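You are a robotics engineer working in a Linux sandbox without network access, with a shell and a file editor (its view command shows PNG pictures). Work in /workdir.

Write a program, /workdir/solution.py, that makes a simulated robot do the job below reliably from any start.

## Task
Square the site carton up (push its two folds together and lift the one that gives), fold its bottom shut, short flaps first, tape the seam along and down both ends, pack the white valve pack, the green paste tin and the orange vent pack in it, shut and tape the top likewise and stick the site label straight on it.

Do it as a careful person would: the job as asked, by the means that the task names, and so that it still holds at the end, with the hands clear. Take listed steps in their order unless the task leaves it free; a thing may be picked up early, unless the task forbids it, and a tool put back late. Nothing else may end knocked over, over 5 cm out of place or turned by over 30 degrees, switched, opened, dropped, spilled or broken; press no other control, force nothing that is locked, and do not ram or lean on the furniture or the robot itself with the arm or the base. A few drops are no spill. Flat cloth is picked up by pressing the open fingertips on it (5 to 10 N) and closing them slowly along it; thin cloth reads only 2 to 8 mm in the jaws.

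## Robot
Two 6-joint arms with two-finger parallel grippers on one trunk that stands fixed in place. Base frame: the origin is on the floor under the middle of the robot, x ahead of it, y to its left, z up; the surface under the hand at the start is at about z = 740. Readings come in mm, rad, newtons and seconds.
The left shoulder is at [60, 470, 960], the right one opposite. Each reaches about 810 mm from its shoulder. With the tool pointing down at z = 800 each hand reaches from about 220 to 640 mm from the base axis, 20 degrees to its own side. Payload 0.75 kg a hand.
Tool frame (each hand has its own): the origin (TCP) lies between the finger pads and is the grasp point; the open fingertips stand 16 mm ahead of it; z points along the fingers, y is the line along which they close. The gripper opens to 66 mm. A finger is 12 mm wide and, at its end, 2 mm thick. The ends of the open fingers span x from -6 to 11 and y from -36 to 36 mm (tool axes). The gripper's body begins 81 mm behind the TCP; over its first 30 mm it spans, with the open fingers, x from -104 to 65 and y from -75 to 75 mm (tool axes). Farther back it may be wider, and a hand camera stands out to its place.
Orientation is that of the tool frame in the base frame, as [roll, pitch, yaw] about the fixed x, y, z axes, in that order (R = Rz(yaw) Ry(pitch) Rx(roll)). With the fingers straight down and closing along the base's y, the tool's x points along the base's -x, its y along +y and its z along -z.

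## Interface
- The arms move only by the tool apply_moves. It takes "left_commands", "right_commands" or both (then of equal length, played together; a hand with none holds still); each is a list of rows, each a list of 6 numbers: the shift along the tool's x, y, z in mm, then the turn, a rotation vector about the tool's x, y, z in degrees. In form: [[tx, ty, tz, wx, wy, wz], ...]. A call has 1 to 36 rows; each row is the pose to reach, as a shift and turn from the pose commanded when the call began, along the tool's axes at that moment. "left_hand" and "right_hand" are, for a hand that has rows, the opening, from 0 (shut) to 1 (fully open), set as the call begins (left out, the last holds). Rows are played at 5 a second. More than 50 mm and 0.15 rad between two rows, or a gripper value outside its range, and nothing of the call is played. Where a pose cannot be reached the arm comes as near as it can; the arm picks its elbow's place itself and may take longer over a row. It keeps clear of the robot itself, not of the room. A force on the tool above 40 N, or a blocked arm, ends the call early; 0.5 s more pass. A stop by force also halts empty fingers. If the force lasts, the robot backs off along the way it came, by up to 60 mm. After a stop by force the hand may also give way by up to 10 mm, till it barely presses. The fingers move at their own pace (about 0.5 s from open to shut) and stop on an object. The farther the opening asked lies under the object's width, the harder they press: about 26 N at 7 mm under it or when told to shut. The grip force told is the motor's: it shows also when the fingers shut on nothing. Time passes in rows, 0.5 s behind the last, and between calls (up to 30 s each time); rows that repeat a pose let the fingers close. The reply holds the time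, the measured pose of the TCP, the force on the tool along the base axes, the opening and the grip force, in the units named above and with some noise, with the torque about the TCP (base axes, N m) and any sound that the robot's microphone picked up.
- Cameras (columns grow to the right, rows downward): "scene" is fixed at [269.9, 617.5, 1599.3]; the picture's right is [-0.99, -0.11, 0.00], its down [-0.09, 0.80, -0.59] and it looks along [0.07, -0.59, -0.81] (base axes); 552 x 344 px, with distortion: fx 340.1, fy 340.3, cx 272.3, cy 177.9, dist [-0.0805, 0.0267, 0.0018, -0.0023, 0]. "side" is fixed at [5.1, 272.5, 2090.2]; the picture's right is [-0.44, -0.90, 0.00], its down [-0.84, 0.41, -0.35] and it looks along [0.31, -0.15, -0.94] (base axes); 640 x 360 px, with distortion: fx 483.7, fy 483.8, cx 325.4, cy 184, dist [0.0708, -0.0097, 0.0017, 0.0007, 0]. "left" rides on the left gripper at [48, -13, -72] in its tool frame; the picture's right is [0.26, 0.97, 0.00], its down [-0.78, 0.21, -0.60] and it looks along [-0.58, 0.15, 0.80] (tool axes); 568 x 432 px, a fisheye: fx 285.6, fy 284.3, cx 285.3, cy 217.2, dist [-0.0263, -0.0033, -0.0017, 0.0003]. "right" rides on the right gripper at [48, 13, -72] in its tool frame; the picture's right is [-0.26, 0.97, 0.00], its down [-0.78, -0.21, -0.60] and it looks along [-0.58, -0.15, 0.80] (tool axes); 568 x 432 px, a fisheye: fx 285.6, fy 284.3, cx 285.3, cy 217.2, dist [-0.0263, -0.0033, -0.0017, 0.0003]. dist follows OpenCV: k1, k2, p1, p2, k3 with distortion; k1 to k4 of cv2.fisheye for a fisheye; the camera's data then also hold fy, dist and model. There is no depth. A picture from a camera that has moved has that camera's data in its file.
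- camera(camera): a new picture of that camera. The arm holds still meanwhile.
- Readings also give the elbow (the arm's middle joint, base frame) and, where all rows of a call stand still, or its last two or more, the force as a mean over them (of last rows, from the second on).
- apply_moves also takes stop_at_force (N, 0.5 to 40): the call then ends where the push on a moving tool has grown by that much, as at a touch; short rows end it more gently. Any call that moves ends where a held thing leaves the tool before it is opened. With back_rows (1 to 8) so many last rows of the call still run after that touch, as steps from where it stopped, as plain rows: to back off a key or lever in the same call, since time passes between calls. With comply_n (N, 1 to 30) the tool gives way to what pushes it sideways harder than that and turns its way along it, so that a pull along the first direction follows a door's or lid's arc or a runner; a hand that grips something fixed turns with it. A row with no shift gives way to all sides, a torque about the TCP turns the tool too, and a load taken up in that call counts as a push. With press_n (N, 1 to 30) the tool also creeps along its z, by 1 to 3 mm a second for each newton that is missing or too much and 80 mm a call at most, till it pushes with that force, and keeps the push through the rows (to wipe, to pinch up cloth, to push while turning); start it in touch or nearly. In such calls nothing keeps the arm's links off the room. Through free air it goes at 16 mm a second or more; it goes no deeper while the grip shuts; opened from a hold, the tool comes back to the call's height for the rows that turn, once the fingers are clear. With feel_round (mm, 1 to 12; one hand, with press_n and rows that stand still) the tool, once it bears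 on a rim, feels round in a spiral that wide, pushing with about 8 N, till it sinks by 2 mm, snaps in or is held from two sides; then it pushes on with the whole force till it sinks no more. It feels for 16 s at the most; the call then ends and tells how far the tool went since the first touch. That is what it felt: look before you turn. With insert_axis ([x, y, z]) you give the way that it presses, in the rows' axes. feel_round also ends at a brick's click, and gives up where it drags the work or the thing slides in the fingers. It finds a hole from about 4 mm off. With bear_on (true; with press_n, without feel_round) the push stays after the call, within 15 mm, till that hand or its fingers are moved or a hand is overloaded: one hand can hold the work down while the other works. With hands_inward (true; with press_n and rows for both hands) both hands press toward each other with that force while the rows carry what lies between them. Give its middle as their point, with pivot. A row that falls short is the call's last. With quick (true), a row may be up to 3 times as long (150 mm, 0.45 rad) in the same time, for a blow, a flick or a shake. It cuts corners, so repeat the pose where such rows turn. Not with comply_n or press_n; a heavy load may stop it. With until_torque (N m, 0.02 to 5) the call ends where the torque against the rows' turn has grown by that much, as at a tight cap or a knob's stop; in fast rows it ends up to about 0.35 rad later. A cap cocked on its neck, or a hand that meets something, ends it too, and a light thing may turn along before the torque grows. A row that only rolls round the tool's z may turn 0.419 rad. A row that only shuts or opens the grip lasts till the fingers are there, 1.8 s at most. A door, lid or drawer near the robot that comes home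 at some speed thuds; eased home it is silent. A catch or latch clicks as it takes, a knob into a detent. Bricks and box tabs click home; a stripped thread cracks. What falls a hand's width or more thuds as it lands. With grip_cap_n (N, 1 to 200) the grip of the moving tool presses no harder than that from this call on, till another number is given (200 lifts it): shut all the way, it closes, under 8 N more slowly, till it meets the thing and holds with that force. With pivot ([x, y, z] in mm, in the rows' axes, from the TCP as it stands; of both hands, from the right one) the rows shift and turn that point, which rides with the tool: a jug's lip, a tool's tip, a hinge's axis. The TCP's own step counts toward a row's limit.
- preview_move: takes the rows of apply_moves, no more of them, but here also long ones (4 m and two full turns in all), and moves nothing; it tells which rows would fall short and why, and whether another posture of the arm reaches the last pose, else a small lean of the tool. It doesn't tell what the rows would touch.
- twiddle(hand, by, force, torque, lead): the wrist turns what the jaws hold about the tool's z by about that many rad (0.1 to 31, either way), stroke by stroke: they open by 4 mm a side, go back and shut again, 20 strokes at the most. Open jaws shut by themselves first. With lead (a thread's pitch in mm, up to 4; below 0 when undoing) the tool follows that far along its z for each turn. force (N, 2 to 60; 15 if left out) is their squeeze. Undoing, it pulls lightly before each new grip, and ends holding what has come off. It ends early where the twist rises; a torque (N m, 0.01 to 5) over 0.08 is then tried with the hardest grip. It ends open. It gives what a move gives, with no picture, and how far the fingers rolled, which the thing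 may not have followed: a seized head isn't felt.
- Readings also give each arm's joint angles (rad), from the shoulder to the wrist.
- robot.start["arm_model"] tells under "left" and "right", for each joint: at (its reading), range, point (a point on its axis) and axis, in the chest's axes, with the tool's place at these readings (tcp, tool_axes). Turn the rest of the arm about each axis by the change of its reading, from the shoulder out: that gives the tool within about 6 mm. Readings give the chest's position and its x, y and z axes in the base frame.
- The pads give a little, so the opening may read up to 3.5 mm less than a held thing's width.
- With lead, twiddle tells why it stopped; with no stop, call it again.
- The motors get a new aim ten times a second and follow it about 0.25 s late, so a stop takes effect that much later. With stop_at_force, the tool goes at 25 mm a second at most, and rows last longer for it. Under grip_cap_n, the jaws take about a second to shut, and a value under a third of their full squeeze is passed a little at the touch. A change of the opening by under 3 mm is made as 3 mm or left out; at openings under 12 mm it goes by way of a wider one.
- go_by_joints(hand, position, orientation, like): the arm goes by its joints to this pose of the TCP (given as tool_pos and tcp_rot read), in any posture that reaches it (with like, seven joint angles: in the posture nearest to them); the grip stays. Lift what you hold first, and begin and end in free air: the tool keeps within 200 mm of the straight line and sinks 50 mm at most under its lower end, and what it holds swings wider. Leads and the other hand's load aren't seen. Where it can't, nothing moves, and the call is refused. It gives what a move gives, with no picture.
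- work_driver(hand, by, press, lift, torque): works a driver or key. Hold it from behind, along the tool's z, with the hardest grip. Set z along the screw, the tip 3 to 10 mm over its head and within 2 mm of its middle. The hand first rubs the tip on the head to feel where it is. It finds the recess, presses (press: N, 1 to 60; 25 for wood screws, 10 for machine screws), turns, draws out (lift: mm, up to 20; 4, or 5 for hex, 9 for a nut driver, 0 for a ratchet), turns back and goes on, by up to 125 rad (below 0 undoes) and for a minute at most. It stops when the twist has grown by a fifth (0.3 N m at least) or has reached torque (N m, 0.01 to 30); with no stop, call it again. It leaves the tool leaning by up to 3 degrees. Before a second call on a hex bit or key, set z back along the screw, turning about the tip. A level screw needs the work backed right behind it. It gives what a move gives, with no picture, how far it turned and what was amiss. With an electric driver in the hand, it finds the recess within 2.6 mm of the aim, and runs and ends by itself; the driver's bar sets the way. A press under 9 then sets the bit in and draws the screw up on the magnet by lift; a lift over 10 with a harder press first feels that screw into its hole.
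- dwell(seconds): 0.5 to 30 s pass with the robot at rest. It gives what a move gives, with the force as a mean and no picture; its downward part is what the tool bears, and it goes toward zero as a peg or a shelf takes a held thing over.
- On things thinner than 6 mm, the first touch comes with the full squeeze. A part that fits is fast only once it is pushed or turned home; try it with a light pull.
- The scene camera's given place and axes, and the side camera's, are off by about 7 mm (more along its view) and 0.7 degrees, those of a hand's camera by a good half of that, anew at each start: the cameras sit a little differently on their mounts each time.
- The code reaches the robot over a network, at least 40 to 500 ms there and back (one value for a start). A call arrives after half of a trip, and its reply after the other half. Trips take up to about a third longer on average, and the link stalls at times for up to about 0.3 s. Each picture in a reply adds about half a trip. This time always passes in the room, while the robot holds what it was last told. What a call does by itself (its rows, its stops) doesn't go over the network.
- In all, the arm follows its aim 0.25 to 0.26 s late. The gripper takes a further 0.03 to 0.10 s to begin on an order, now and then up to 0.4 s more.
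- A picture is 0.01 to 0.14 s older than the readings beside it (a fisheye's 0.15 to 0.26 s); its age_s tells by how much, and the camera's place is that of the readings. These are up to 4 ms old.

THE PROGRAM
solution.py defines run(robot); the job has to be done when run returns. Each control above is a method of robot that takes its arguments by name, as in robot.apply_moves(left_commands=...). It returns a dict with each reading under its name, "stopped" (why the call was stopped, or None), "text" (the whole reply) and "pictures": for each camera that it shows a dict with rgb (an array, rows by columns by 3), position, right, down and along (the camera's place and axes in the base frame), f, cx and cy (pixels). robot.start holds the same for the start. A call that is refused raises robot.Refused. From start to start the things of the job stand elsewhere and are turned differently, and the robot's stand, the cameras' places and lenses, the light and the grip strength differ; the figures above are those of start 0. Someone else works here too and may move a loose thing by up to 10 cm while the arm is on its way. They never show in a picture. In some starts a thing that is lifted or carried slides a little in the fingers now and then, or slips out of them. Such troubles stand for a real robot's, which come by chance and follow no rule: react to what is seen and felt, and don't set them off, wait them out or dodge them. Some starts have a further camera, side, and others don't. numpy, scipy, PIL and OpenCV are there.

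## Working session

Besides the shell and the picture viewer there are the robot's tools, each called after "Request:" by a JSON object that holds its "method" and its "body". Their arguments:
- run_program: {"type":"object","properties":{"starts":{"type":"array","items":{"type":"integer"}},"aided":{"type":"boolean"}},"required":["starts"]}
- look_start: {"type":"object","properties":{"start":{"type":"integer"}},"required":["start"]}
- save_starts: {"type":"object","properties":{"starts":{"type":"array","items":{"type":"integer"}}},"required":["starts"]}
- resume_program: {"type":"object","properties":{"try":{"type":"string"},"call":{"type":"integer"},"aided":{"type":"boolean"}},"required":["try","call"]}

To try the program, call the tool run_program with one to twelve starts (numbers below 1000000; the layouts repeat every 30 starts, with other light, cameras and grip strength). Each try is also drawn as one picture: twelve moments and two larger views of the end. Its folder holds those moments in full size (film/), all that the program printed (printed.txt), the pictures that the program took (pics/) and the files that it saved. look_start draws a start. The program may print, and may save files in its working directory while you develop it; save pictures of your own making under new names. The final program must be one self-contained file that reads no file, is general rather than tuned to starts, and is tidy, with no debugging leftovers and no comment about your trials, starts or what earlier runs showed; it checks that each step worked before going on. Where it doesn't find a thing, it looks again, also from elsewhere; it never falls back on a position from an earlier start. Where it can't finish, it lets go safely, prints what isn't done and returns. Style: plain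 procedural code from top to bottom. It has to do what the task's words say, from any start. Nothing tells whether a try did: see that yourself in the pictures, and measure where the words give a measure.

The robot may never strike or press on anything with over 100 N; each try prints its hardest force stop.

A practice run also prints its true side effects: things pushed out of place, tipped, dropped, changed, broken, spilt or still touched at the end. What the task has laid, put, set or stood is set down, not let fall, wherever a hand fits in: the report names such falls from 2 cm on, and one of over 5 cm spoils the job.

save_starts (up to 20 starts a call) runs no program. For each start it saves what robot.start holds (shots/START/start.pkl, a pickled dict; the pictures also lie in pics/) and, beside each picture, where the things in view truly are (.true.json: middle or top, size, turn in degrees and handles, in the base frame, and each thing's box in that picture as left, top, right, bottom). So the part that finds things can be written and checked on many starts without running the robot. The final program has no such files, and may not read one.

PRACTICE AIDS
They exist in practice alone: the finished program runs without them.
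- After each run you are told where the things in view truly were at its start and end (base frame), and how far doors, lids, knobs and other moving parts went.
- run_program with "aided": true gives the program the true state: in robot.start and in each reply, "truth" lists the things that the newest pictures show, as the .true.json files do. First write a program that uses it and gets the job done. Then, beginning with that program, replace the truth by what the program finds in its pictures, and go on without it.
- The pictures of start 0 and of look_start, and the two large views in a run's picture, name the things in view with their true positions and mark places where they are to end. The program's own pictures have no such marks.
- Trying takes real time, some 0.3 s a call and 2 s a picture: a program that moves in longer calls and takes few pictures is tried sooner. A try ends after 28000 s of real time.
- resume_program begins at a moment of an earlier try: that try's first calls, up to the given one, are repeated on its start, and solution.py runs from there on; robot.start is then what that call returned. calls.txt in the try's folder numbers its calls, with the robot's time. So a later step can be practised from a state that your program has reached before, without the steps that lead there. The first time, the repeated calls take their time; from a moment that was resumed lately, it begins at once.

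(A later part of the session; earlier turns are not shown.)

View /workdir/view/a.png

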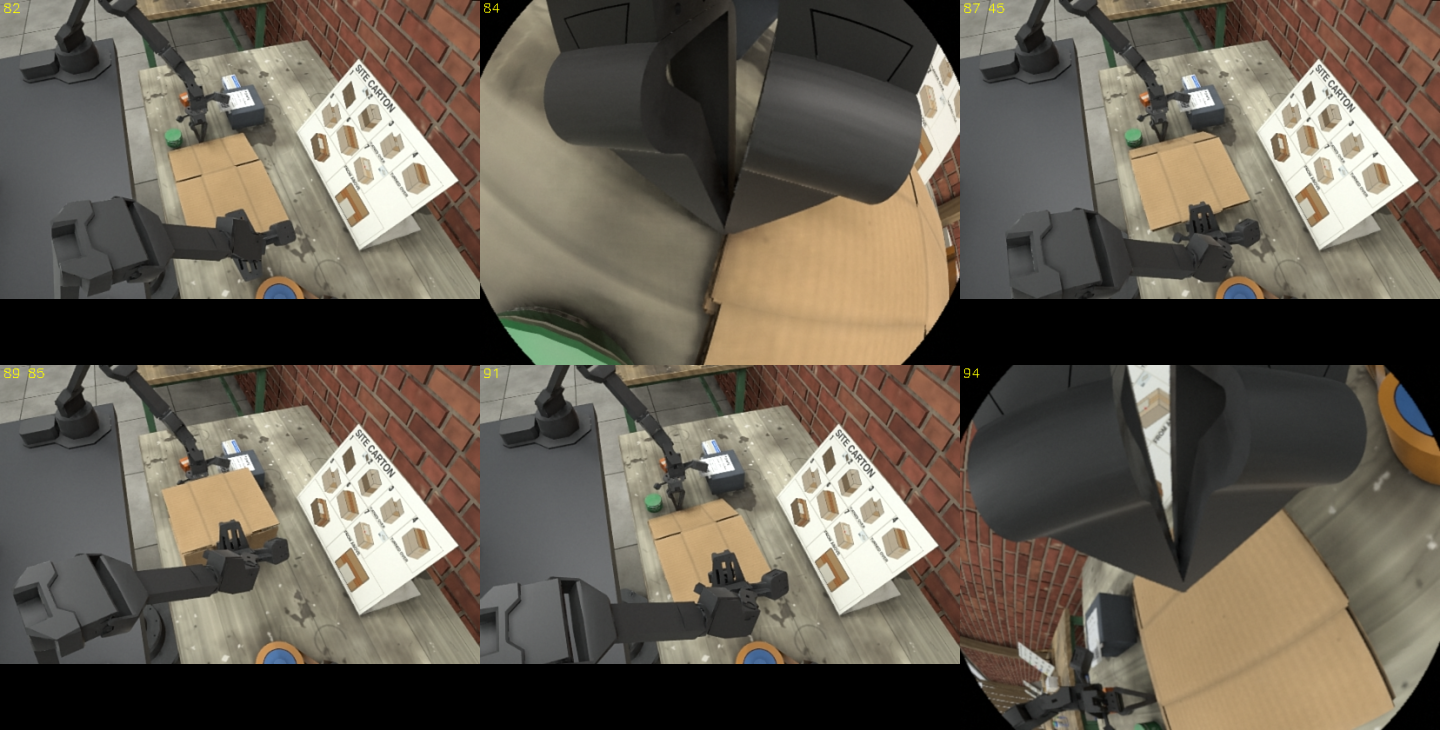

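```bash
cd /workdir && ls && cat dev.py && cat solution.py
```

```text
__pycache__
dev.py
exp.py
lib0.py
pics
runs
shots
solution.py
src
start0
state
tools
view
"""development harness: loads src/*.py into one namespace, logs calls, saves checkpoints for resume"""
import glob, pickle, os, json, sys, time
for _f in sorted(glob.glob('/workdir/src/*.py')):
    exec(compile(open(_f).read(), _f, 'exec'), globals())
np.set_printoptions(precision=1, suppress=True, linewidth=200)
class Counted:
    def __init__(s, robot, n=0): s.r = robot; s.n = n; s.start = robot.start; s.Refused = robot.Refused; s.truth = {}; s.note(robot.start); s.log=[]
    def note(s, r):
        for t in r.get('truth') or []: s.truth[t['name']] = dict(t, call=s.n)
    def __getattr__(s, k):
        f = getattr(s.r, k)
        def g(**kw):
            s.n += 1; r = f(**kw); s.note(r); s.fresh = r.get('truth')
            if r.get('stopped'): print('  [call', s.n, 'stopped:', r['stopped'][:100], ']')
            extra = [l for l in r.get('text', '').split('\n') if l and not l.startswith(('clock', 'left_', 'right_', 'chest', 'taken', 'left joints', 'right joints','stop'))]
            if extra: print('  [call', s.n, extra, ']')
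            return r
        return g
def checkpoint(name, **more):
    r = S['robot']; d = {k: v for k, v in S.items() if k != 'robot'}; d.update(more)
    tr = os.path.basename(os.getcwd())
    pickle.dump((d, r.n, r.truth, tr), open(f'/workdir/state/{name}.pkl', 'wb'))
    print('CHECKPOINT', name, 'try', tr, 'call', r.n)
def restore(robot, name):
    d, n, truth, tr = pickle.load(open(f'/workdir/state/{name}.pkl', 'rb'))
    S.update(point={h:16*Z for h in SIDE},push={h:np.zeros(3) for h in SIDE}); S.update(d); S['robot'] = Counted(robot, n); S['robot'].truth = {**truth, **S['robot'].truth}
def offline(name):
    d, n, truth, tr = pickle.load(open(f'/workdir/state/{name}.pkl', 'rb')); S.update(d); return truth
def startno(): return int(os.getcwd().split('start')[-1].split('_')[0])
SHOTS = []
def snap(name, label=''):
    v = look(name); im = v['rgb'][:, :, ::-1].copy()
    if name in SIDE: im = cv2.rotate(im, cv2.ROTATE_180)
    cv2.putText(im, f"{S['robot'].n} {label}", (3, 14), 0, 0.5, (0, 255, 255), 1); SHOTS.append(im); return v
def sheet(cols=3, w=480, out='/workdir/view/a.png'):
    sys.path.insert(0, '/workdir/tools'); from mont import mont
    if SHOTS: mont(SHOTS, out, cols, w)
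def tru(name): return S['robot'].truth[name]
def carton_truth():
    s = ''
    for t in S['robot'].fresh or []:
        n = t['name']
        if n == 'site carton': s += f" C{t['centre']} y{t['yaw']} t{t['tilt']}"
        elif n.startswith('site carton') and 'now' in t: s += ' ' + ''.join(w[0] if w != 'back' else 'k' for w in n.split()[2:4]) + f"={t['now']:.0f}"
    return s
def show(h, label=''):
    print(label, h[0].upper(), tool(h)[:3, 3], 'F', force(h), 'w', opening(h), 'lag', (tool(h)[:3, 3] - forward(h, S['aim'][h])[:3, 3]))
import sys; sys.path.insert(0,'/workdir')
from dev import *
def run(robot):
    restore(robot,'cal4'); tip=tip_at
    RL=lambda t:axes([0,-sind(t),-cosd(t)],x=-X); RR=lambda t:axes([0,sind(t),-cosd(t)],x=-X)
    P=lambda f:{'left':-f*Y,'right':f*Y}
    x=395; ok=False
    swing({'left':inverse('left',tip([x,50,850],RL(30))),'right':inverse('right',tip([x,-348,850],RR(0)))},grip={'left':0,'right':0})
    for tl,zl,tr,zr in ((33,741,0,742),(33,741,25,748),(28,742,10,748),(33,742.5,25,750)):
        S['robot'].camera(camera='scene'); y0=tru('site carton')['centre'][1]+110
        L1=tip([x,y0+12,zl+1.5],RL(tl)); R1=tip([x,y0-382,zr],RR(tr))
        follow({'left':[L1],'right':[R1]},80); settle({'left':L1,'right':R1},1)
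        follow({'left':[tip([x,y0+2,zl],RL(tl))],'right':[tip([x,y0-372,zr],RR(tr))]},15,push=P(0)); bear(P(6))
        tips=lambda:(at(tool('left'),16*Z)-[0,y0,0],at(tool('right'),16*Z)-[0,y0-370,0])
        print('variant',tl,zl,tr,zr,*tips())
        follow({'right':[tip([x,y0-371,zr+30],RR(tr))]},25,push=P(6))
        for f in (6,12,18,24):
            if f>6 and bear(P(f)): break
            S['robot'].camera(camera='right'); print(f,*tips(),carton_truth()[:50])
            if tru('site carton left wall')['now']>6: ok=True; break
        if ok: break
        bear(P(5)); follow({'right':[tip([x,y0-371,zr],RR(tr))]},25,push=P(5)); bear(P(0))
        follow({'left':[shifted(L1,[0,8,25])],'right':[shifted(R1,[0,-5,25])]},60)
    snap('scene'); snap('left')
    def arc(a0,a1,f):
        way=[]
        for a in np.linspace(a0,a1,8)[1:]:
            way.append(tip([x,y0-220-150*cosd(a),zr+150*sind(a)-min(a/4,12)],RR(tr+min(a-12,50-tr))))
        follow({'right':way},40,push=P(f)); show('right',a1)
    if ok:
        bear(P(6))
        for a0,a1,f in((12,45,2),(45,85,1)):
            arc(a0,a1,f); snap('scene',a1); print(carton_truth())
        follow({'right':[shifted(tool('right'),[0,-90,20])]},40); snap('scene'); print(carton_truth())
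        S['robot'].dwell(seconds=15); snap('right'); print(carton_truth())
    checkpoint('sq4')
    sheet()
```

```bash
cd /workdir && cat src/a_core.py
```

```text
import numpy as np
import cv2
from scipy.optimize import least_squares
from scipy.spatial.transform import Rotation

X, Y, Z = np.eye(3)
BENCH = 740.0
SIDE = {"left": -1, "right": 1}
S = {}  # what the program knows: readings, calibration, the things on the bench


class Trouble(Exception):
    """A step did not work and cannot be made good."""


# ---------------------------------------------------------------- geometry

def unit(v):
    v = np.asarray(v, float)
    return v / np.linalg.norm(v)


def pose(p, R=None):
    T = np.eye(4)
    T[:3, 3] = p
    if R is not None:
        T[:3, :3] = R
    return T


def inv(T):
    return pose(-T[:3, :3].T @ T[:3, 3], T[:3, :3].T)


def at(T, points):
    return np.asarray(points, float) @ T[:3, :3].T + T[:3, 3]


def turn(degrees):
    return Rotation.from_rotvec(np.radians(np.asarray(degrees, float))).as_matrix()


def angles(R):
    return np.degrees(Rotation.from_matrix(R).as_rotvec())


def rot_z(a):
    c, s = np.cos(a), np.sin(a)
    return np.array([[c, -s, 0], [s, c, 0], [0, 0, 1.0]])


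def rot_y(a):
    c, s = np.cos(a), np.sin(a)
    return np.array([[c, 0, s], [0, 1.0, 0], [-s, 0, c]])


def sind(a):
    return np.sin(np.radians(a))


def cosd(a):
    return np.cos(np.radians(a))


def wrap(a, period=360.0):
    return (a + period / 2) % period - period / 2


def placed(x, y, yaw, z=BENCH):
    return pose([x, y, z], rot_z(np.radians(yaw)))


def yaw_of(T):
    return np.degrees(np.arctan2(T[1, 0], T[0, 0]))


def axes(z, x=None, y=None):
    """The orientation that points along z, with its x (or y) as near to the given one as can be."""
    z = unit(z)
    if x is None:
        x = np.cross(y, z)
    x = unit(x - z * np.dot(x, z))
    return np.column_stack([x, np.cross(z, x), z])


def shifted(T, d):
    return pose(T[:3, 3] + d, T[:3, :3])


def turned(T, point, degrees):
    R = turn(degrees)
    return pose(point + R @ (T[:3, 3] - point), R @ T[:3, :3])


def tip_at(point, R):
    """The tool pose that has the fingertips at a point."""
    return pose(np.asarray(point, float) - 16 * R[:, 2], R)


def gap(A, B):
    """Shift (mm) and turn (degrees) from pose A to pose B, in base axes."""
    return np.r_[B[:3, 3] - A[:3, 3], angles(B[:3, :3] @ A[:3, :3].T)]


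def between(A, B, t):
    d = gap(A, B) * t
    return pose(A[:3, 3] + d[:3], turn(d[3:]) @ A[:3, :3])


# ---------------------------------------------------------------- the arms

LOW = np.array([-3.054, -1.815, 0.035, -3.054, 0.0, -3.054])
HIGH = np.array([3.054, 1.2217, 3.1067, 3.054, 2.199, 3.054])
SOFTNESS = np.radians([0.8, 0.165, 0.13, 0.8, 0.48, 0.9])  # per N m
FRICTION = np.radians([0.13, 0.66, 0.42, 0.16, 0.2, 0.17])
PARKED = np.radians([-12.0, -14.0, 98.0, 0.0, 92.0, 0.0])


def links(hand, q):
    """Frames of the upper arm, the forearm, the wrist and the tool."""
    s = SIDE[hand]
    upper = pose([60, -470 * s, 960], rot_z(s * q[0]) @ rot_y(q[1]))
    fore = upper @ pose([60, 0, 300], rot_y(q[2]))
    wrist = fore @ pose([0, 0, 300], rot_z(s * q[3]) @ rot_y(q[4]))
    return upper, fore, wrist, wrist @ pose([0, 0, 200], rot_z(s * q[5]))


def forward(hand, q):
    return links(hand, q)[3]


def inverse(hand, T):
    """Joint angles for a tool pose, with the wrist bent forward; None where the arm is too short."""
    s = SIDE[hand]
    w = T[:3, 3] - 200 * T[:3, 2] - [60, -470 * s, 960]
    out, upper = np.hypot(w[0], w[1]), np.hypot(60, 300)
    c = (w @ w - upper ** 2 - 300 ** 2) / (600 * upper)
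    if abs(c) > 1:
        return None
    bend, crank = np.arccos(c), np.arctan2(60, 300)
    waist = np.arctan2(w[1], w[0])
    shoulder = np.arctan2(out, w[2]) - np.arctan2(300 * np.sin(bend), upper + 300 * np.cos(bend)) - crank
    M = (rot_z(waist) @ rot_y(shoulder + bend + crank)).T @ T[:3, :3]
    return np.array([s * waist, shoulder, bend + crank, s * np.arctan2(M[1, 2], M[0, 2]),
                     np.arccos(np.clip(M[2, 2], -1, 1)), s * np.arctan2(M[2, 1], -M[2, 0])])


def leeway(q):
    """Degrees left to the nearest joint limit, the stretched elbow or the stretched wrist."""
    if q is None:
        return -90.0
    return np.degrees(min((q - LOW).min(), (HIGH - q).min(), (q[2] - 0.4) / 2))


def sag(hand, q, push=np.zeros(3)):
    """How far the joints give under the arm's weight, its load and a push (N) that it exerts."""
    s = SIDE[hand]
    upper, fore, wrist, tool = links(hand, q)
    axis = np.array([s * Z, upper[:3, 1], fore[:3, 1], s * fore[:3, 2], wrist[:3, 1], s * wrist[:3, 2]])
    lever = np.zeros((6, 3))
    lever[:2] += 5.9 * upper[:3, 2] + upper[:3, 0]
    lever[:3] += 3.3 * fore[:3, 2]
    lever += 0.65 * wrist[:3, 2] - 0.1 * tool[:3, 0]
    weight, centre = S["load"][hand]
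    origin = np.array([upper[:3, 3]] * 2 + [fore[:3, 3]] + [wrist[:3, 3]] * 3)
    lever += weight * (at(tool, centre) - origin) / 1000
    torque = np.cross(lever, -Z) - np.cross(at(tool, S["point"][hand]) - origin, push) / 1000
    return SOFTNESS * (torque * axis).sum(1)


def read_pose(reply, hand):
    return pose(reply[hand + "_tool_pos"], Rotation.from_euler("xyz", reply[hand + "_tcp_rot"]).as_matrix())


def joints(hand):
    """The true joint angles, from the last reading."""
    return S["read"][hand] + S["offset"][hand]


def tool(hand):
    return forward(hand, joints(hand))


def opening(hand):
    return S["reply"][hand + "_grip_width"]


def force(hand):
    return np.array(S["reply"][hand + "_force"], float)


def take_readings(reply):
    S["reply"] = {k: v for k, v in reply.items() if k != "pictures"}
    for hand in SIDE:
        told = np.array(reply[hand + "_joint angles"])[[0, 1, 3, 4, 5, 6]]
        fine = inverse(hand, read_pose(reply, hand))
        S["read"][hand] = fine if fine is not None and np.abs(fine - told).max() < 0.02 else told


def trust_reading(hand):
    """In free air the reading shows where the motors are aimed."""
    q = S["read"][hand]
    S["command"][hand] = forward(hand, q - sag(hand, q) + FRICTION * S["drag"][hand])
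    S["aim"][hand], S["push"][hand] = joints(hand), np.zeros(3)


def commands(hand, path, push):
    """Motor poses that bring the true tool along a path of joint angles, against sag and friction."""
    out, before, drag = [], S["aim"][hand], S["drag"][hand]
    for q, now in zip(path, np.linspace(S["push"][hand], push, len(path) + 1)[1:]):
        drag = np.clip(drag + (q - before) / 0.002, -1, 1)
        before = q
        out.append((forward(hand, q - S["offset"][hand] - sag(hand, q, now) + FRICTION * drag), drag, q, now))
    return out


def play(paths, grip=None, push=None, **options):
    """Play joint paths of equal length, a row a point. Returns why they were stopped, or None.

    The hands named in push bear on something, with a force that changes steadily to the one given."""
    push = push or {}
    steps = {hand: commands(hand, path, push.get(hand, np.zeros(3))) for hand, path in paths.items()}
    first = {hand: S["command"][hand] for hand in paths}
    rows = {hand: [] for hand in paths}
    for k in range(len(next(iter(steps.values())))):
        hops = [gap(first[hand], steps[hand][k][0]) for hand in paths]
        parts = int(max(max(np.linalg.norm(d[:3]) / 48, np.linalg.norm(d[3:]) / 8.3) for d in hops)) + 1
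        for hand in paths:
            T, *rest = steps[hand][k]
            rows[hand] += [(between(first[hand], T, (i + 1) / parts), *rest) for i in range(parts)]
            first[hand] = T
    total = len(rows[hand])
    size = -(-total // -(-total // 36))
    for k in range(0, total, size):
        call = dict(options)
        for hand in paths:
            moves = [inv(S["command"][hand]) @ T for T, *_ in rows[hand][k:k + size]]
            call[hand + "_commands"] = [np.r_[M[:3, 3], angles(M[:3, :3])].round(3).tolist() for M in moves]
            if grip and hand in grip and k == 0:
                call[hand + "_hand"] = float(np.clip(grip[hand] / 66, 0, 1))
        reply = S["robot"].apply_moves(**call)
        take_readings(reply)
        for hand in paths:
            S["command"][hand], S["drag"][hand], S["aim"][hand], S["push"][hand] = rows[hand][k:k + size][-1]
            if reply["stopped"] or hand not in push:
                trust_reading(hand)
            if reply["stopped"] and "now the measured" in reply["stopped"]:
                S["command"][hand] = read_pose(reply, hand)
        if reply["stopped"]:
            return reply["stopped"]
    return None


def paced(paths, speed):
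    """Resample joint paths of equal length to rows at a tool speed (mm/s), easing in and out."""
    cost = 0
    for hand, path in paths.items():
        tools = [forward(hand, q) for q in path]
        hops = np.array([gap(a, b) for a, b in zip(tools, tools[1:])])
        cost = np.maximum(cost, np.maximum.reduce([
            np.linalg.norm(hops[:, :3], axis=1), 5.0 * np.linalg.norm(hops[:, 3:], axis=1),
            170 * np.abs(np.diff(path, axis=0)).max(1)]))
    way = np.r_[0, np.cumsum(cost + 1e-6)]
    count = int(way[-1] / (speed / 5)) + 1
    pace = np.minimum(1.0, 0.4 * np.minimum(np.arange(1, count + 3), np.arange(count + 2, 0, -1)))
    if way[-1] < 8:
        pace = np.ones(1)
    marks = np.cumsum(pace) / pace.sum() * way[-1]
    return {hand: np.column_stack([np.interp(marks, way, column) for column in np.array(path).T])
            for hand, path in paths.items()}


def solved(hand, poses):
    path = [inverse(hand, T) for T in poses]
    if any(leeway(q) < 0 for q in path):
        raise Trouble(f"the {hand} arm cannot reach along its way")


def follow(ways, speed=150, **options):
    """Lead the tools through lists of poses of equal length, in straight lines."""
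    paths = {}
    for hand, way in ways.items():
        way = [forward(hand, S["aim"][hand])] + list(way)
        parts = max(1, 12 // (len(way) - 1))
        paths[hand] = solved(hand, way[:1] + [between(a, b, (i + 1) / parts)
                                              for a, b in zip(way, way[1:]) for i in range(parts)])
    return play(paced(paths, speed), **options)


def swing(goals, speed=200, **options):
    """Go to joint angles on a straight line of the joints."""
    return play(paced({hand: np.linspace(S["aim"][hand], q, 16) for hand, q in goals.items()}, speed), **options)


def settle(goals, within=1.5):
    """Take out what the soft joints have left over at poses in free air."""
    for _ in range(3):
        off = {hand: T for hand, T in goals.items() if np.linalg.norm(gap(tool(hand), T)[:3]) > within}
        if not off:
            return
        play({hand: solved(hand, [T]) for hand, T in off.items()})


def bear(push, rows=4):
    """Change the force with which the hands push where they stand."""
    return play({hand: [S["aim"][hand]] * rows for hand in push}, push=push)


def set_grip(hand, width, rows=3, **options):
    """Work the fingers while the arm stands still."""
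    reply = S["robot"].apply_moves(**{hand + "_commands": [[0.0] * 6] * rows,
                                      hand + "_hand": float(np.clip(width / 66, 0, 1))}, **options)
    take_readings(reply)
    return opening(hand)


def begin(robot):
    S.update(robot=robot, read={}, command={}, aim={}, push={}, mount={}, told_mount={}, fixed={})
    for name in ("offset", "drag"):
        S[name] = {hand: np.zeros(6) for hand in SIDE}
    S["load"] = {hand: (0.0, np.zeros(3)) for hand in SIDE}
    S["point"] = {hand: 16 * Z for hand in SIDE}
    take_readings(robot.start)
    for hand in SIDE:
        S["mount"][hand] = S["told_mount"][hand] = (
            inv(read_pose(robot.start, hand)) @ told_place(robot.start["pictures"][hand]))
        trust_reading(hand)


# ---------------------------------------------------------------- the cameras

def told_place(picture):
    u, _, v = np.linalg.svd(np.column_stack([picture["right"], picture["down"], picture["along"]]))
    return pose(picture["position"], u @ v)


def place_of(view):
    """Where the camera of a picture truly was."""
    name = view["name"]
    if name in SIDE:
        return forward(name, view["read"] + S["offset"][name]) @ S["mount"][name]
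    return S["fixed"].get(name, told_place(view))


def look(name):
    """A new picture, with its camera's true place."""
    if name in SIDE:
        take_readings(S["robot"].dwell(seconds=0.5))
    view = dict(S["robot"].camera(camera=name)["pictures"][name], name=name)
    if name in SIDE:
        q = inverse(name, told_place(view) @ inv(S["told_mount"][name]))
        view["read"] = q if q is not None and np.abs(q - S["read"][name]).max() < 0.03 else S["read"][name]
    view["place"] = place_of(view)
    return view


def project(view, points):
    """Pixels of points in the base frame."""
    points = np.asarray(points, float)
    x, y, z = at(inv(view["place"]), points.reshape(-1, 3)).T
    k = view["dist"]
    if view["model"] == "fisheye":
        r = np.hypot(x, y) + 1e-9
        t = np.arctan2(r, z)
        t2 = np.minimum(t * t, 2.5)
        g = t * (1 + t2 * (k[0] + t2 * (k[1] + t2 * (k[2] + t2 * k[3])))) / r
        u, v = x * g, y * g
    else:
        x, y = x / np.maximum(z, 1.0), y / np.maximum(z, 1.0)
        r2 = np.minimum(x * x + y * y, 1.5)
        g = 1 + r2 * (k[0] + r2 * (k[1] + r2 * k[4]))
        u = x * g + 2 * k[2] * x * y + k[3] * (r2 + 2 * x * x)
        v = y * g + 2 * k[3] * x * y + k[2] * (r2 + 2 * y * y)
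    pixels = np.stack([u * view["f"] + view["cx"], v * view["fy"] + view["cy"]], -1)
    return pixels.reshape(points.shape[:-1] + (2,))


def in_picture(view, pixels, rim=4):
    rows, columns = view["rgb"].shape[:2]
    u, v = pixels[..., 0], pixels[..., 1]
    inside = (u > rim) & (v > rim) & (u < columns - 1 - rim) & (v < rows - 1 - rim)
    if view["model"] == "fisheye":
        inside &= np.hypot(u - view["cx"], v - view["cy"]) < 0.98 * view["f"] - rim
    return inside


def grid(corner, right, down, columns, rows):
    return (np.asarray(corner, float) + np.arange(columns)[None, :, None] * np.asarray(right, float)
            + np.arange(rows)[:, None, None] * np.asarray(down, float))


def sampled(view, points, image=None):
    """What a picture shows at an array (rows, columns, 3) of points, and which of them are in it."""
    pixels = project(view, points).astype(np.float32)
    image = view["rgb"] if image is None else image
    return cv2.remap(image, pixels[..., 0], pixels[..., 1], cv2.INTER_LINEAR), in_picture(view, pixels)


# ---------------------------------------------------------------- calibration

SURVEY = np.radians([[-26, 10, 110, 61, 65, 99], [53, 7, 100, 4, 60, 83], [34, 29, 74, 34, 82, 42],
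                     [47, 46, 59, -35, 83, -120], [66, 25, 86, -48, 99, -111], [36, -32, 154, -66, 50, -48],
                     [-57, -23, 141, 54, 66, 8]])


def bench_marks(view):
    """Marks in the grain of the bench: their places on it, their looks and their rays in the camera."""
    eye = view["place"][:3, 3]
    points = grid([230, eye[1] - 450, BENCH], X, Y, 620, 900)
    flat, inside = sampled(view, points)
    inside &= np.linalg.norm(points - eye, axis=2) < 1.9 * (eye[2] - BENCH)
    grey = cv2.GaussianBlur(cv2.cvtColor(flat, cv2.COLOR_RGB2GRAY), (0, 0), 0.8)
    sift = cv2.SIFT_create(contrastThreshold=0.008, edgeThreshold=8)
    found = sift.detect(grey, cv2.erode(inside.astype(np.uint8), np.ones((9, 9))))
    found = sorted({k.pt: k for k in found}.values(), key=lambda k: -k.response)[:1500]
    if len(found) < 12:
        return None
    for k in found:
        k.angle = 0
    found, looks = sift.compute(grey, found)
    places = points[0, 0] + np.array([[*k.pt, 0] for k in found])
    return places, looks, at(inv(view["place"]), places)


def shared_marks(a, b, reach):
    """Rays to the marks that two pictures have in common."""
    unlike = (a[1] ** 2).sum(1)[:, None] + (b[1] ** 2).sum(1) - 2 * a[1] @ b[1].T
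    unlike[np.hypot(a[0][:, :1] - b[0][:, 0], a[0][:, 1:2] - b[0][:, 1]) > reach] = 1e9
    partner, best = unlike.argmin(1), np.partition(unlike, 1, axis=1)
    i = np.flatnonzero((best[:, 0] < 0.7 * best[:, 1]) & (best[:, 0] < 260 ** 2)
                       & (unlike.argmin(0)[partner] == np.arange(len(partner))))
    if len(i) < 12:
        return None
    _, fits = cv2.findHomography(a[0][i, :2], b[0][partner[i], :2], cv2.RANSAC, 1.5)
    if fits is None or fits.sum() < 12:
        return None
    i = i[fits.ravel() > 0]
    return a[2][i], b[2][partner[i]]


def calibrate(views):
    """Find the joints' offsets and the hand cameras' mounts that make all pictures of the bench agree."""
    spread = np.tile([2, 1, 1, 2, 2, 2, 4, 4, 4, 0.4, 0.4, 0.4], 2)

    def adopt(errors):
        for hand, e in zip(SIDE, errors.reshape(2, 12)):
            S["offset"][hand] = np.radians(e[:6])
            S["mount"][hand] = shifted(pose(np.zeros(3), turn(e[9:])) @ S["told_mount"][hand], e[6:9])
        for view in views:
            view["place"] = place_of(view)

    def mismatch(errors):
        adopt(errors)
        places = np.array([view["place"] for view in views])
        hits, ranges = [], 0
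        for index, ray in ((first, rays_a), (second, rays_b)):
            way = np.einsum("nij,nj->ni", places[index, :3, :3], ray)
            way *= ((BENCH - places[index, 2, 3]) / way[:, 2])[:, None]
            hits.append(places[index, :2, 3] + way[:, :2])
            ranges = ranges + np.linalg.norm(way, axis=1)
        return (hits[0] - hits[1]) * (600 / ranges)[:, None]

    errors = np.zeros(24)
    for reach, scales in ((110, (30, 10, 4, 2, 1)), (6, (1, 0.7, 0.7))):
        marks = [bench_marks(view) for view in views]
        pairs = [(i, j, shared_marks(marks[i], marks[j], reach))
                 for i in range(len(views)) for j in range(i) if marks[i] and marks[j]]
        pairs = [p for p in pairs if p[2]]
        if sum(views[i]["name"] != views[j]["name"] for i, j, _ in pairs) < 2 or len(pairs) < len(views):
            return False
        first, second = (np.concatenate([[p[k]] * len(p[2][0]) for p in pairs]) for k in (0, 1))
        rays_a, rays_b = (np.vstack([p[2][k] for p in pairs]) for k in (0, 1))
        share = np.concatenate([[min(1.0, 30 / len(p[2][0]))] * len(p[2][0]) for p in pairs])
        for scale in scales:
            for _ in range(2):
                miss = mismatch(errors)
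                weight = np.repeat(share / (scale ** 2 + (miss ** 2).sum(1)), 2)
                slope = np.column_stack([(mismatch(errors + d) - miss).ravel() * 1e3 for d in np.eye(24) / 1e3])
                errors = errors - np.linalg.solve(slope.T @ (slope * weight[:, None]) + np.diag(spread ** -2.0),
                                                  slope.T @ (miss.ravel() * weight) + errors / spread ** 2)
        left_over = np.median(np.linalg.norm(mismatch(errors), axis=1))
    for hand in SIDE:
        S["aim"][hand] = joints(hand)
    S["fit"] = (len(pairs), len(first), left_over, errors)
    return left_over < 1.5


def survey():
    """Look the bench over with both hand cameras and calibrate the arms on what they saw."""
    views = []
    swing({hand: PARKED for hand in SIDE})
    for extra in (0.0, 0.12):
        for hand in SIDE:
            for q in SURVEY:
                swing({hand: q - [extra, 0, extra / 2, 0, 0, 2 * extra]})
                views.append(look(hand))
            swing({hand: PARKED})
        if calibrate(views):
            return views
    raise Trouble("the arms could not be calibrated on the bench")
```

View /workdir/start0/pics/000_scene.png

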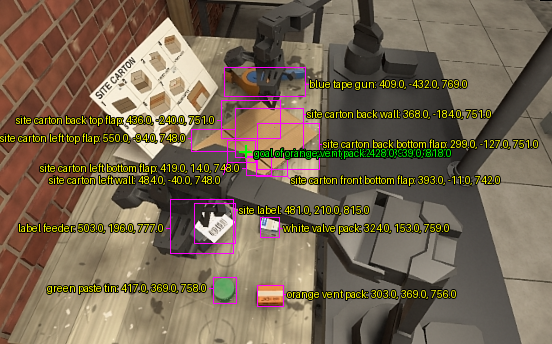

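```bash
cd /workdir && python3 -c "
import json
d=json.load(open('shots/4/pics/000_scene.true.json')) if __import__('os').path.exists('shots/4/pics/000_scene.true.json') else None
print(type(d))
for t in d: print(t)
" | cut -c1-420; ls shots/4 shots/4/pics runs runs/013_start4; cat runs/013_start4/printed.txt | tail -30
```

```text
<class 'dict'>
time_s
things
runs:
003_start0
004_start0
005_start25
005_start4
006_start25
006_start4
007_start4
008_start4
009_start4
010_start4
011_start4
012_start4
013_start4

runs/013_start4:
calls.txt
film
film.png
pics
printed.txt
solution.py

shots/4:
pics
start.pkl

shots/4/pics:
000_left.json
000_left.png
000_left.true.json
000_right.json
000_right.png
000_right.true.json
000_scene.json
000_scene.png
000_scene.true.json
000_side.json
000_side.png
000_side.true.json
variant 33 741 0 742 [400.5   2.4 742.6] [397.3  -2.  742.8]
6 [400.3   2.1 742.6] [396.   -0.3 772.8]  C[416.0, -70.0, 751.0] y-90.0 t5 rw=2 lw=2 rb=-0 
12 [400.1   2.1 742.5] [397.9   0.4 775.1]  C[417.0, -70.0, 751.0] y-90.0 t5 rw=2 lw=2 rb=-0 
18 [400.    2.  742.7] [398.4   0.7 775.1]  C[417.0, -70.0, 752.0] y-90.0 t5 rw=2 lw=2 rb=-0 
24 [400.2   1.5 742.7] [398.7   1.4 775.5]  C[417.0, -69.0, 752.0] y-90.0 t5 rw=2 lw=2 rb=-0 
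variant 33 741 25 748 [394.8   1.2 742.2] [395.9   1.8 747.7]
6 [394.    0.3 742.5] [395.6   2.  778.3]  C[415.0, -45.0, 751.0] y-88.0 t5 lw=2 rw=2 rb=0 l
12 [394.3   0.3 742.4] [396.1   2.5 779.7]  C[415.0, -45.0, 751.0] y-88.0 t5 lw=2 rw=2 rb=0 l
18 [394.2  -0.1 742.4] [393.    5.  780.1]  C[414.0, -46.0, 742.0] y-88.0 t0 lw=14 rw=14 rb=0
45 R [ 397.7 -283.2  852.8] F [ 1.3 -4.1 -4.6] w 0.0 lag [ 2.7 -4.9 -0.3]
 C[417.0, -44.0, 742.0] y-88.0 t0 lw=41 rw=41 lb=-0 rb=0 lt=-0 kw=139 kb=0 rt=0 fb=0 ft=1
85 R [ 404.2 -194.1  902.1] F [-5.5 -9.8  8.7] w 0.0 lag [ 9.2 -8.8  6.4]
 C[421.0, -45.0, 743.0] y-86.0 t1 lw=82 rw=82 lb=-0 rb=0 lt=-0 kw=98 rt=0 kb=0 fb=0 ft=1
 C[415.0, -55.0, 742.0] y-86.0 t0 lw=29 lb=-0 lt=-0 fb=1 kw=151 rw=29 kb=0 ft=1 rb=0 kt=-0
 C[415.0, -55.0, 742.0] y-86.0 t0 lw=29 lb=-0 lt=-0 fb=1 kw=151 rw=29 kb=0 ft=1 rb=0 kt=-0
CHECKPOINT sq4 try 013_start4 call 94
```

View /workdir/view/a.png

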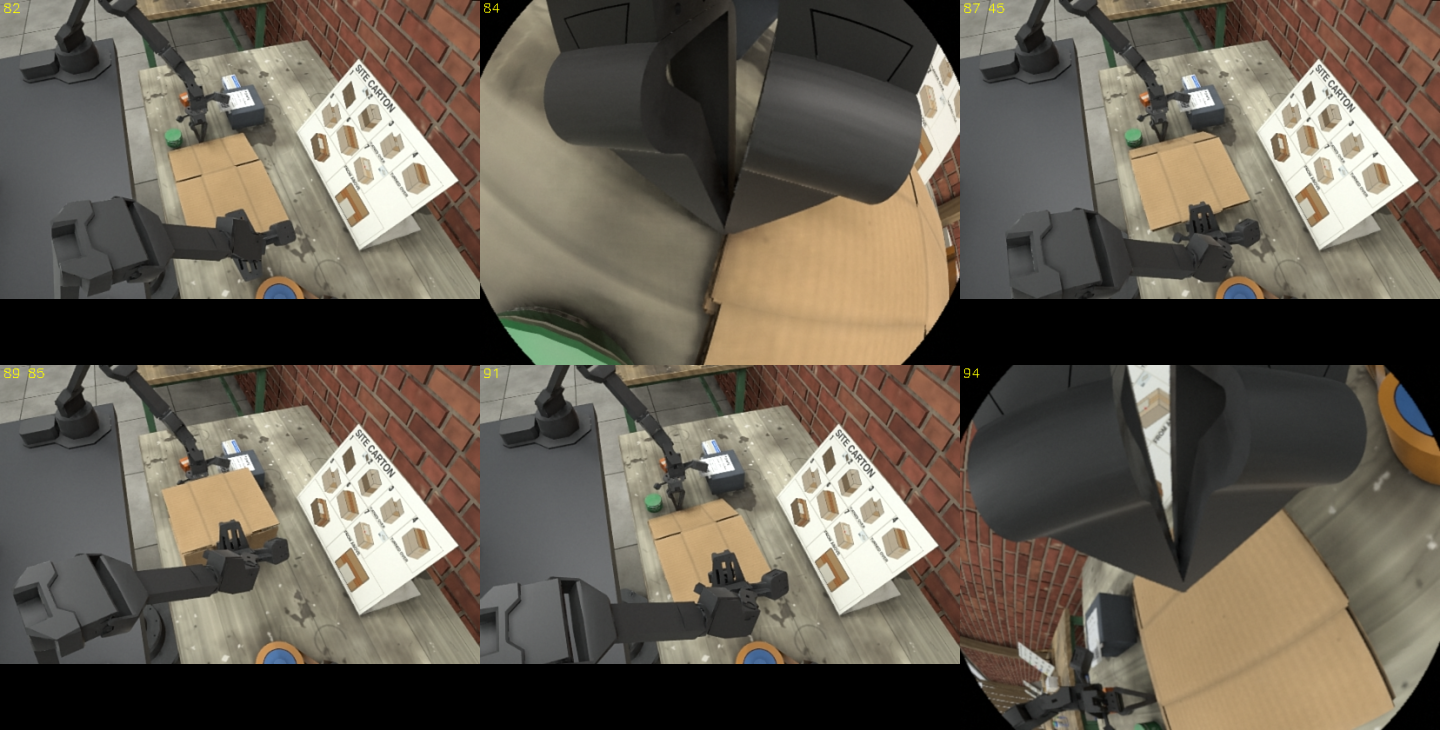

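```bash
cd /workdir && python3 -c "
import json
d=json.load(open('shots/4/pics/000_scene.true.json'))
for t in d['things']: 
    t=dict(t); t.pop('box',None); print(json.dumps(t))
" | cut -c1-520; ls view; cat tools/mont.py
```

```text
{"name": "site carton", "centre": [415.0, -75.0, 742.0], "size": [220.0, 101.0, 4.0], "yaw": -90.0, "tilt": 0, "foot_top_z": [740.0, 743.0]}
{"name": "white valve pack", "centre": [558.0, 272.0, 759.0], "size": [95.0, 48.0, 38.0], "yaw": -89.0, "tilt": 0, "foot_top_z": [740.0, 778.0]}
{"name": "site carton inside", "top": [370.0, -75.0, 818.0], "size": [208.0, 138.0], "yaw": -90.0}
{"name": "green paste tin", "centre": [315.0, 92.0, 758.0], "size": [53.0, 53.0, 36.0], "yaw": 2.0, "tilt": 0, "foot_top_z": [740.0, 776.0]}
{"name": "orange vent pack", "centre": [402.0, 265.0, 756.0], "size": [60.0, 42.0, 32.0], "yaw": -163.0, "tilt": 0, "foot_top_z": [740.0, 772.0]}
{"name": "site label", "centre": [530.0, 150.0, 815.0], "size": [76.0, 114.0, 0.0], "yaw": -90.0, "tilt": 0, "foot_top_z": [814.0, 816.0]}
{"name": "label feeder", "centre": [556.0, 150.0, 777.0], "size": [120.0, 118.0, 75.0], "yaw": -90.0, "tilt": 0, "foot_top_z": [740.0, 815.0]}
{"name": "site carton left bottom flap", "centre": [330.0, -40.0, 748.0], "handles": [[300.0, -64.0, 749.0]], "moves": "turns", "axis": [0.0, -1.0, 0.03], "pivot": [368.0, -40.0, 748.0], "now": 0.0, "shut_open": [90.0, 0.0]}
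{"name": "site carton front bottom flap", "centre": [326.0, -75.0, 742.0], "handles": [[296.0, -39.0, 742.0]], "moves": "turns", "axis": [0.0, 1.0, 0.0], "pivot": [364.0, -75.0, 742.0], "now": 0.0, "shut_open": [90.0, 0.0]}
{"name": "site carton back bottom flap", "centre": [326.0, -225.0, 751.0], "handles": [[296.0, -261.0, 751.0]], "moves": "turns", "axis": [0.0, -1.0, 0.0], "pivot": [364.0, -225.0, 751.0], "now": 0.0, "shut_open": [90.0, 0.0]}
{"name": "site carton left wall", "centre": [415.0, -40.0, 748.0], "moves": "turns", "axis": [-1.0, 0.0, 0.0], "pivot": [415.0, -115.0, 749.0], "now": 2.0, "shut_open": [90.0, 0.0]}
{"name": "site carton right bottom flap", "centre": [330.0, -260.0, 744.0], "handles": [[300.0, -236.0, 744.0]], "moves": "turns", "axis": [0.0, 1.0, -0.03], "pivot": [368.0, -260.0, 744.0], "now": -0.0, "shut_open": [90.0, 0.0]}
{"name": "site carton back wall", "centre": [415.0, -225.0, 751.0], "moves": "turns", "axis": [-1.0, 0.0, 0.0], "pivot": [415.0, -335.0, 749.0], "now": 178.0, "shut_open": [90.0, 0.0]}
{"name": "site carton right wall", "centre": [415.0, -260.0, 744.0], "moves": "turns", "axis": [-1.0, 0.0, 0.0], "pivot": [415.0, -185.0, 743.0], "now": 2.0, "shut_open": [90.0, 0.0]}
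{"name": "site carton left top flap", "centre": [500.0, -40.0, 748.0], "handles": [[530.0, -40.0, 748.0]], "moves": "turns", "axis": [0.0, 1.0, -0.03], "pivot": [462.0, -40.0, 748.0], "now": 0.0, "shut_open": [90.0, 0.0]}
{"name": "site carton front top flap", "centre": [504.0, -75.0, 742.0], "handles": [[534.0, -75.0, 742.0]], "moves": "turns", "axis": [0.0, -1.0, 0.0], "pivot": [466.0, -75.0, 742.0], "now": 0.0, "shut_open": [90.0, 0.0]}
a.png
b.png
import sys,cv2,numpy as np
def mont(files,out,cols=3,w=600):
    ims=[]
    for f in files:
        im=cv2.imread(f) if isinstance(f,str) else f
        if im is None: continue
        h=int(im.shape[0]*w/im.shape[1])
        im=cv2.resize(im,(w,h),interpolation=cv2.INTER_CUBIC if w>im.shape[1] else cv2.INTER_AREA)
        if isinstance(f,str): cv2.putText(im,f[-34:],(3,14),0,0.45,(0,255,255),1)
        ims.append(im)
    H=max(i.shape[0] for i in ims)
    rows=(len(ims)+cols-1)//cols
    M=np.zeros((rows*H,cols*w,3),np.uint8)
    for k,im in enumerate(ims):
        r,c=divmod(k,cols); M[r*H:r*H+im.shape[0],c*w:(c+1)*w]=im
    cv2.imwrite(out,M)
if __name__=='__main__':
    mont(sys.argv[4:],sys.argv[1],int(sys.argv[2]),int(sys.argv[3]))
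```

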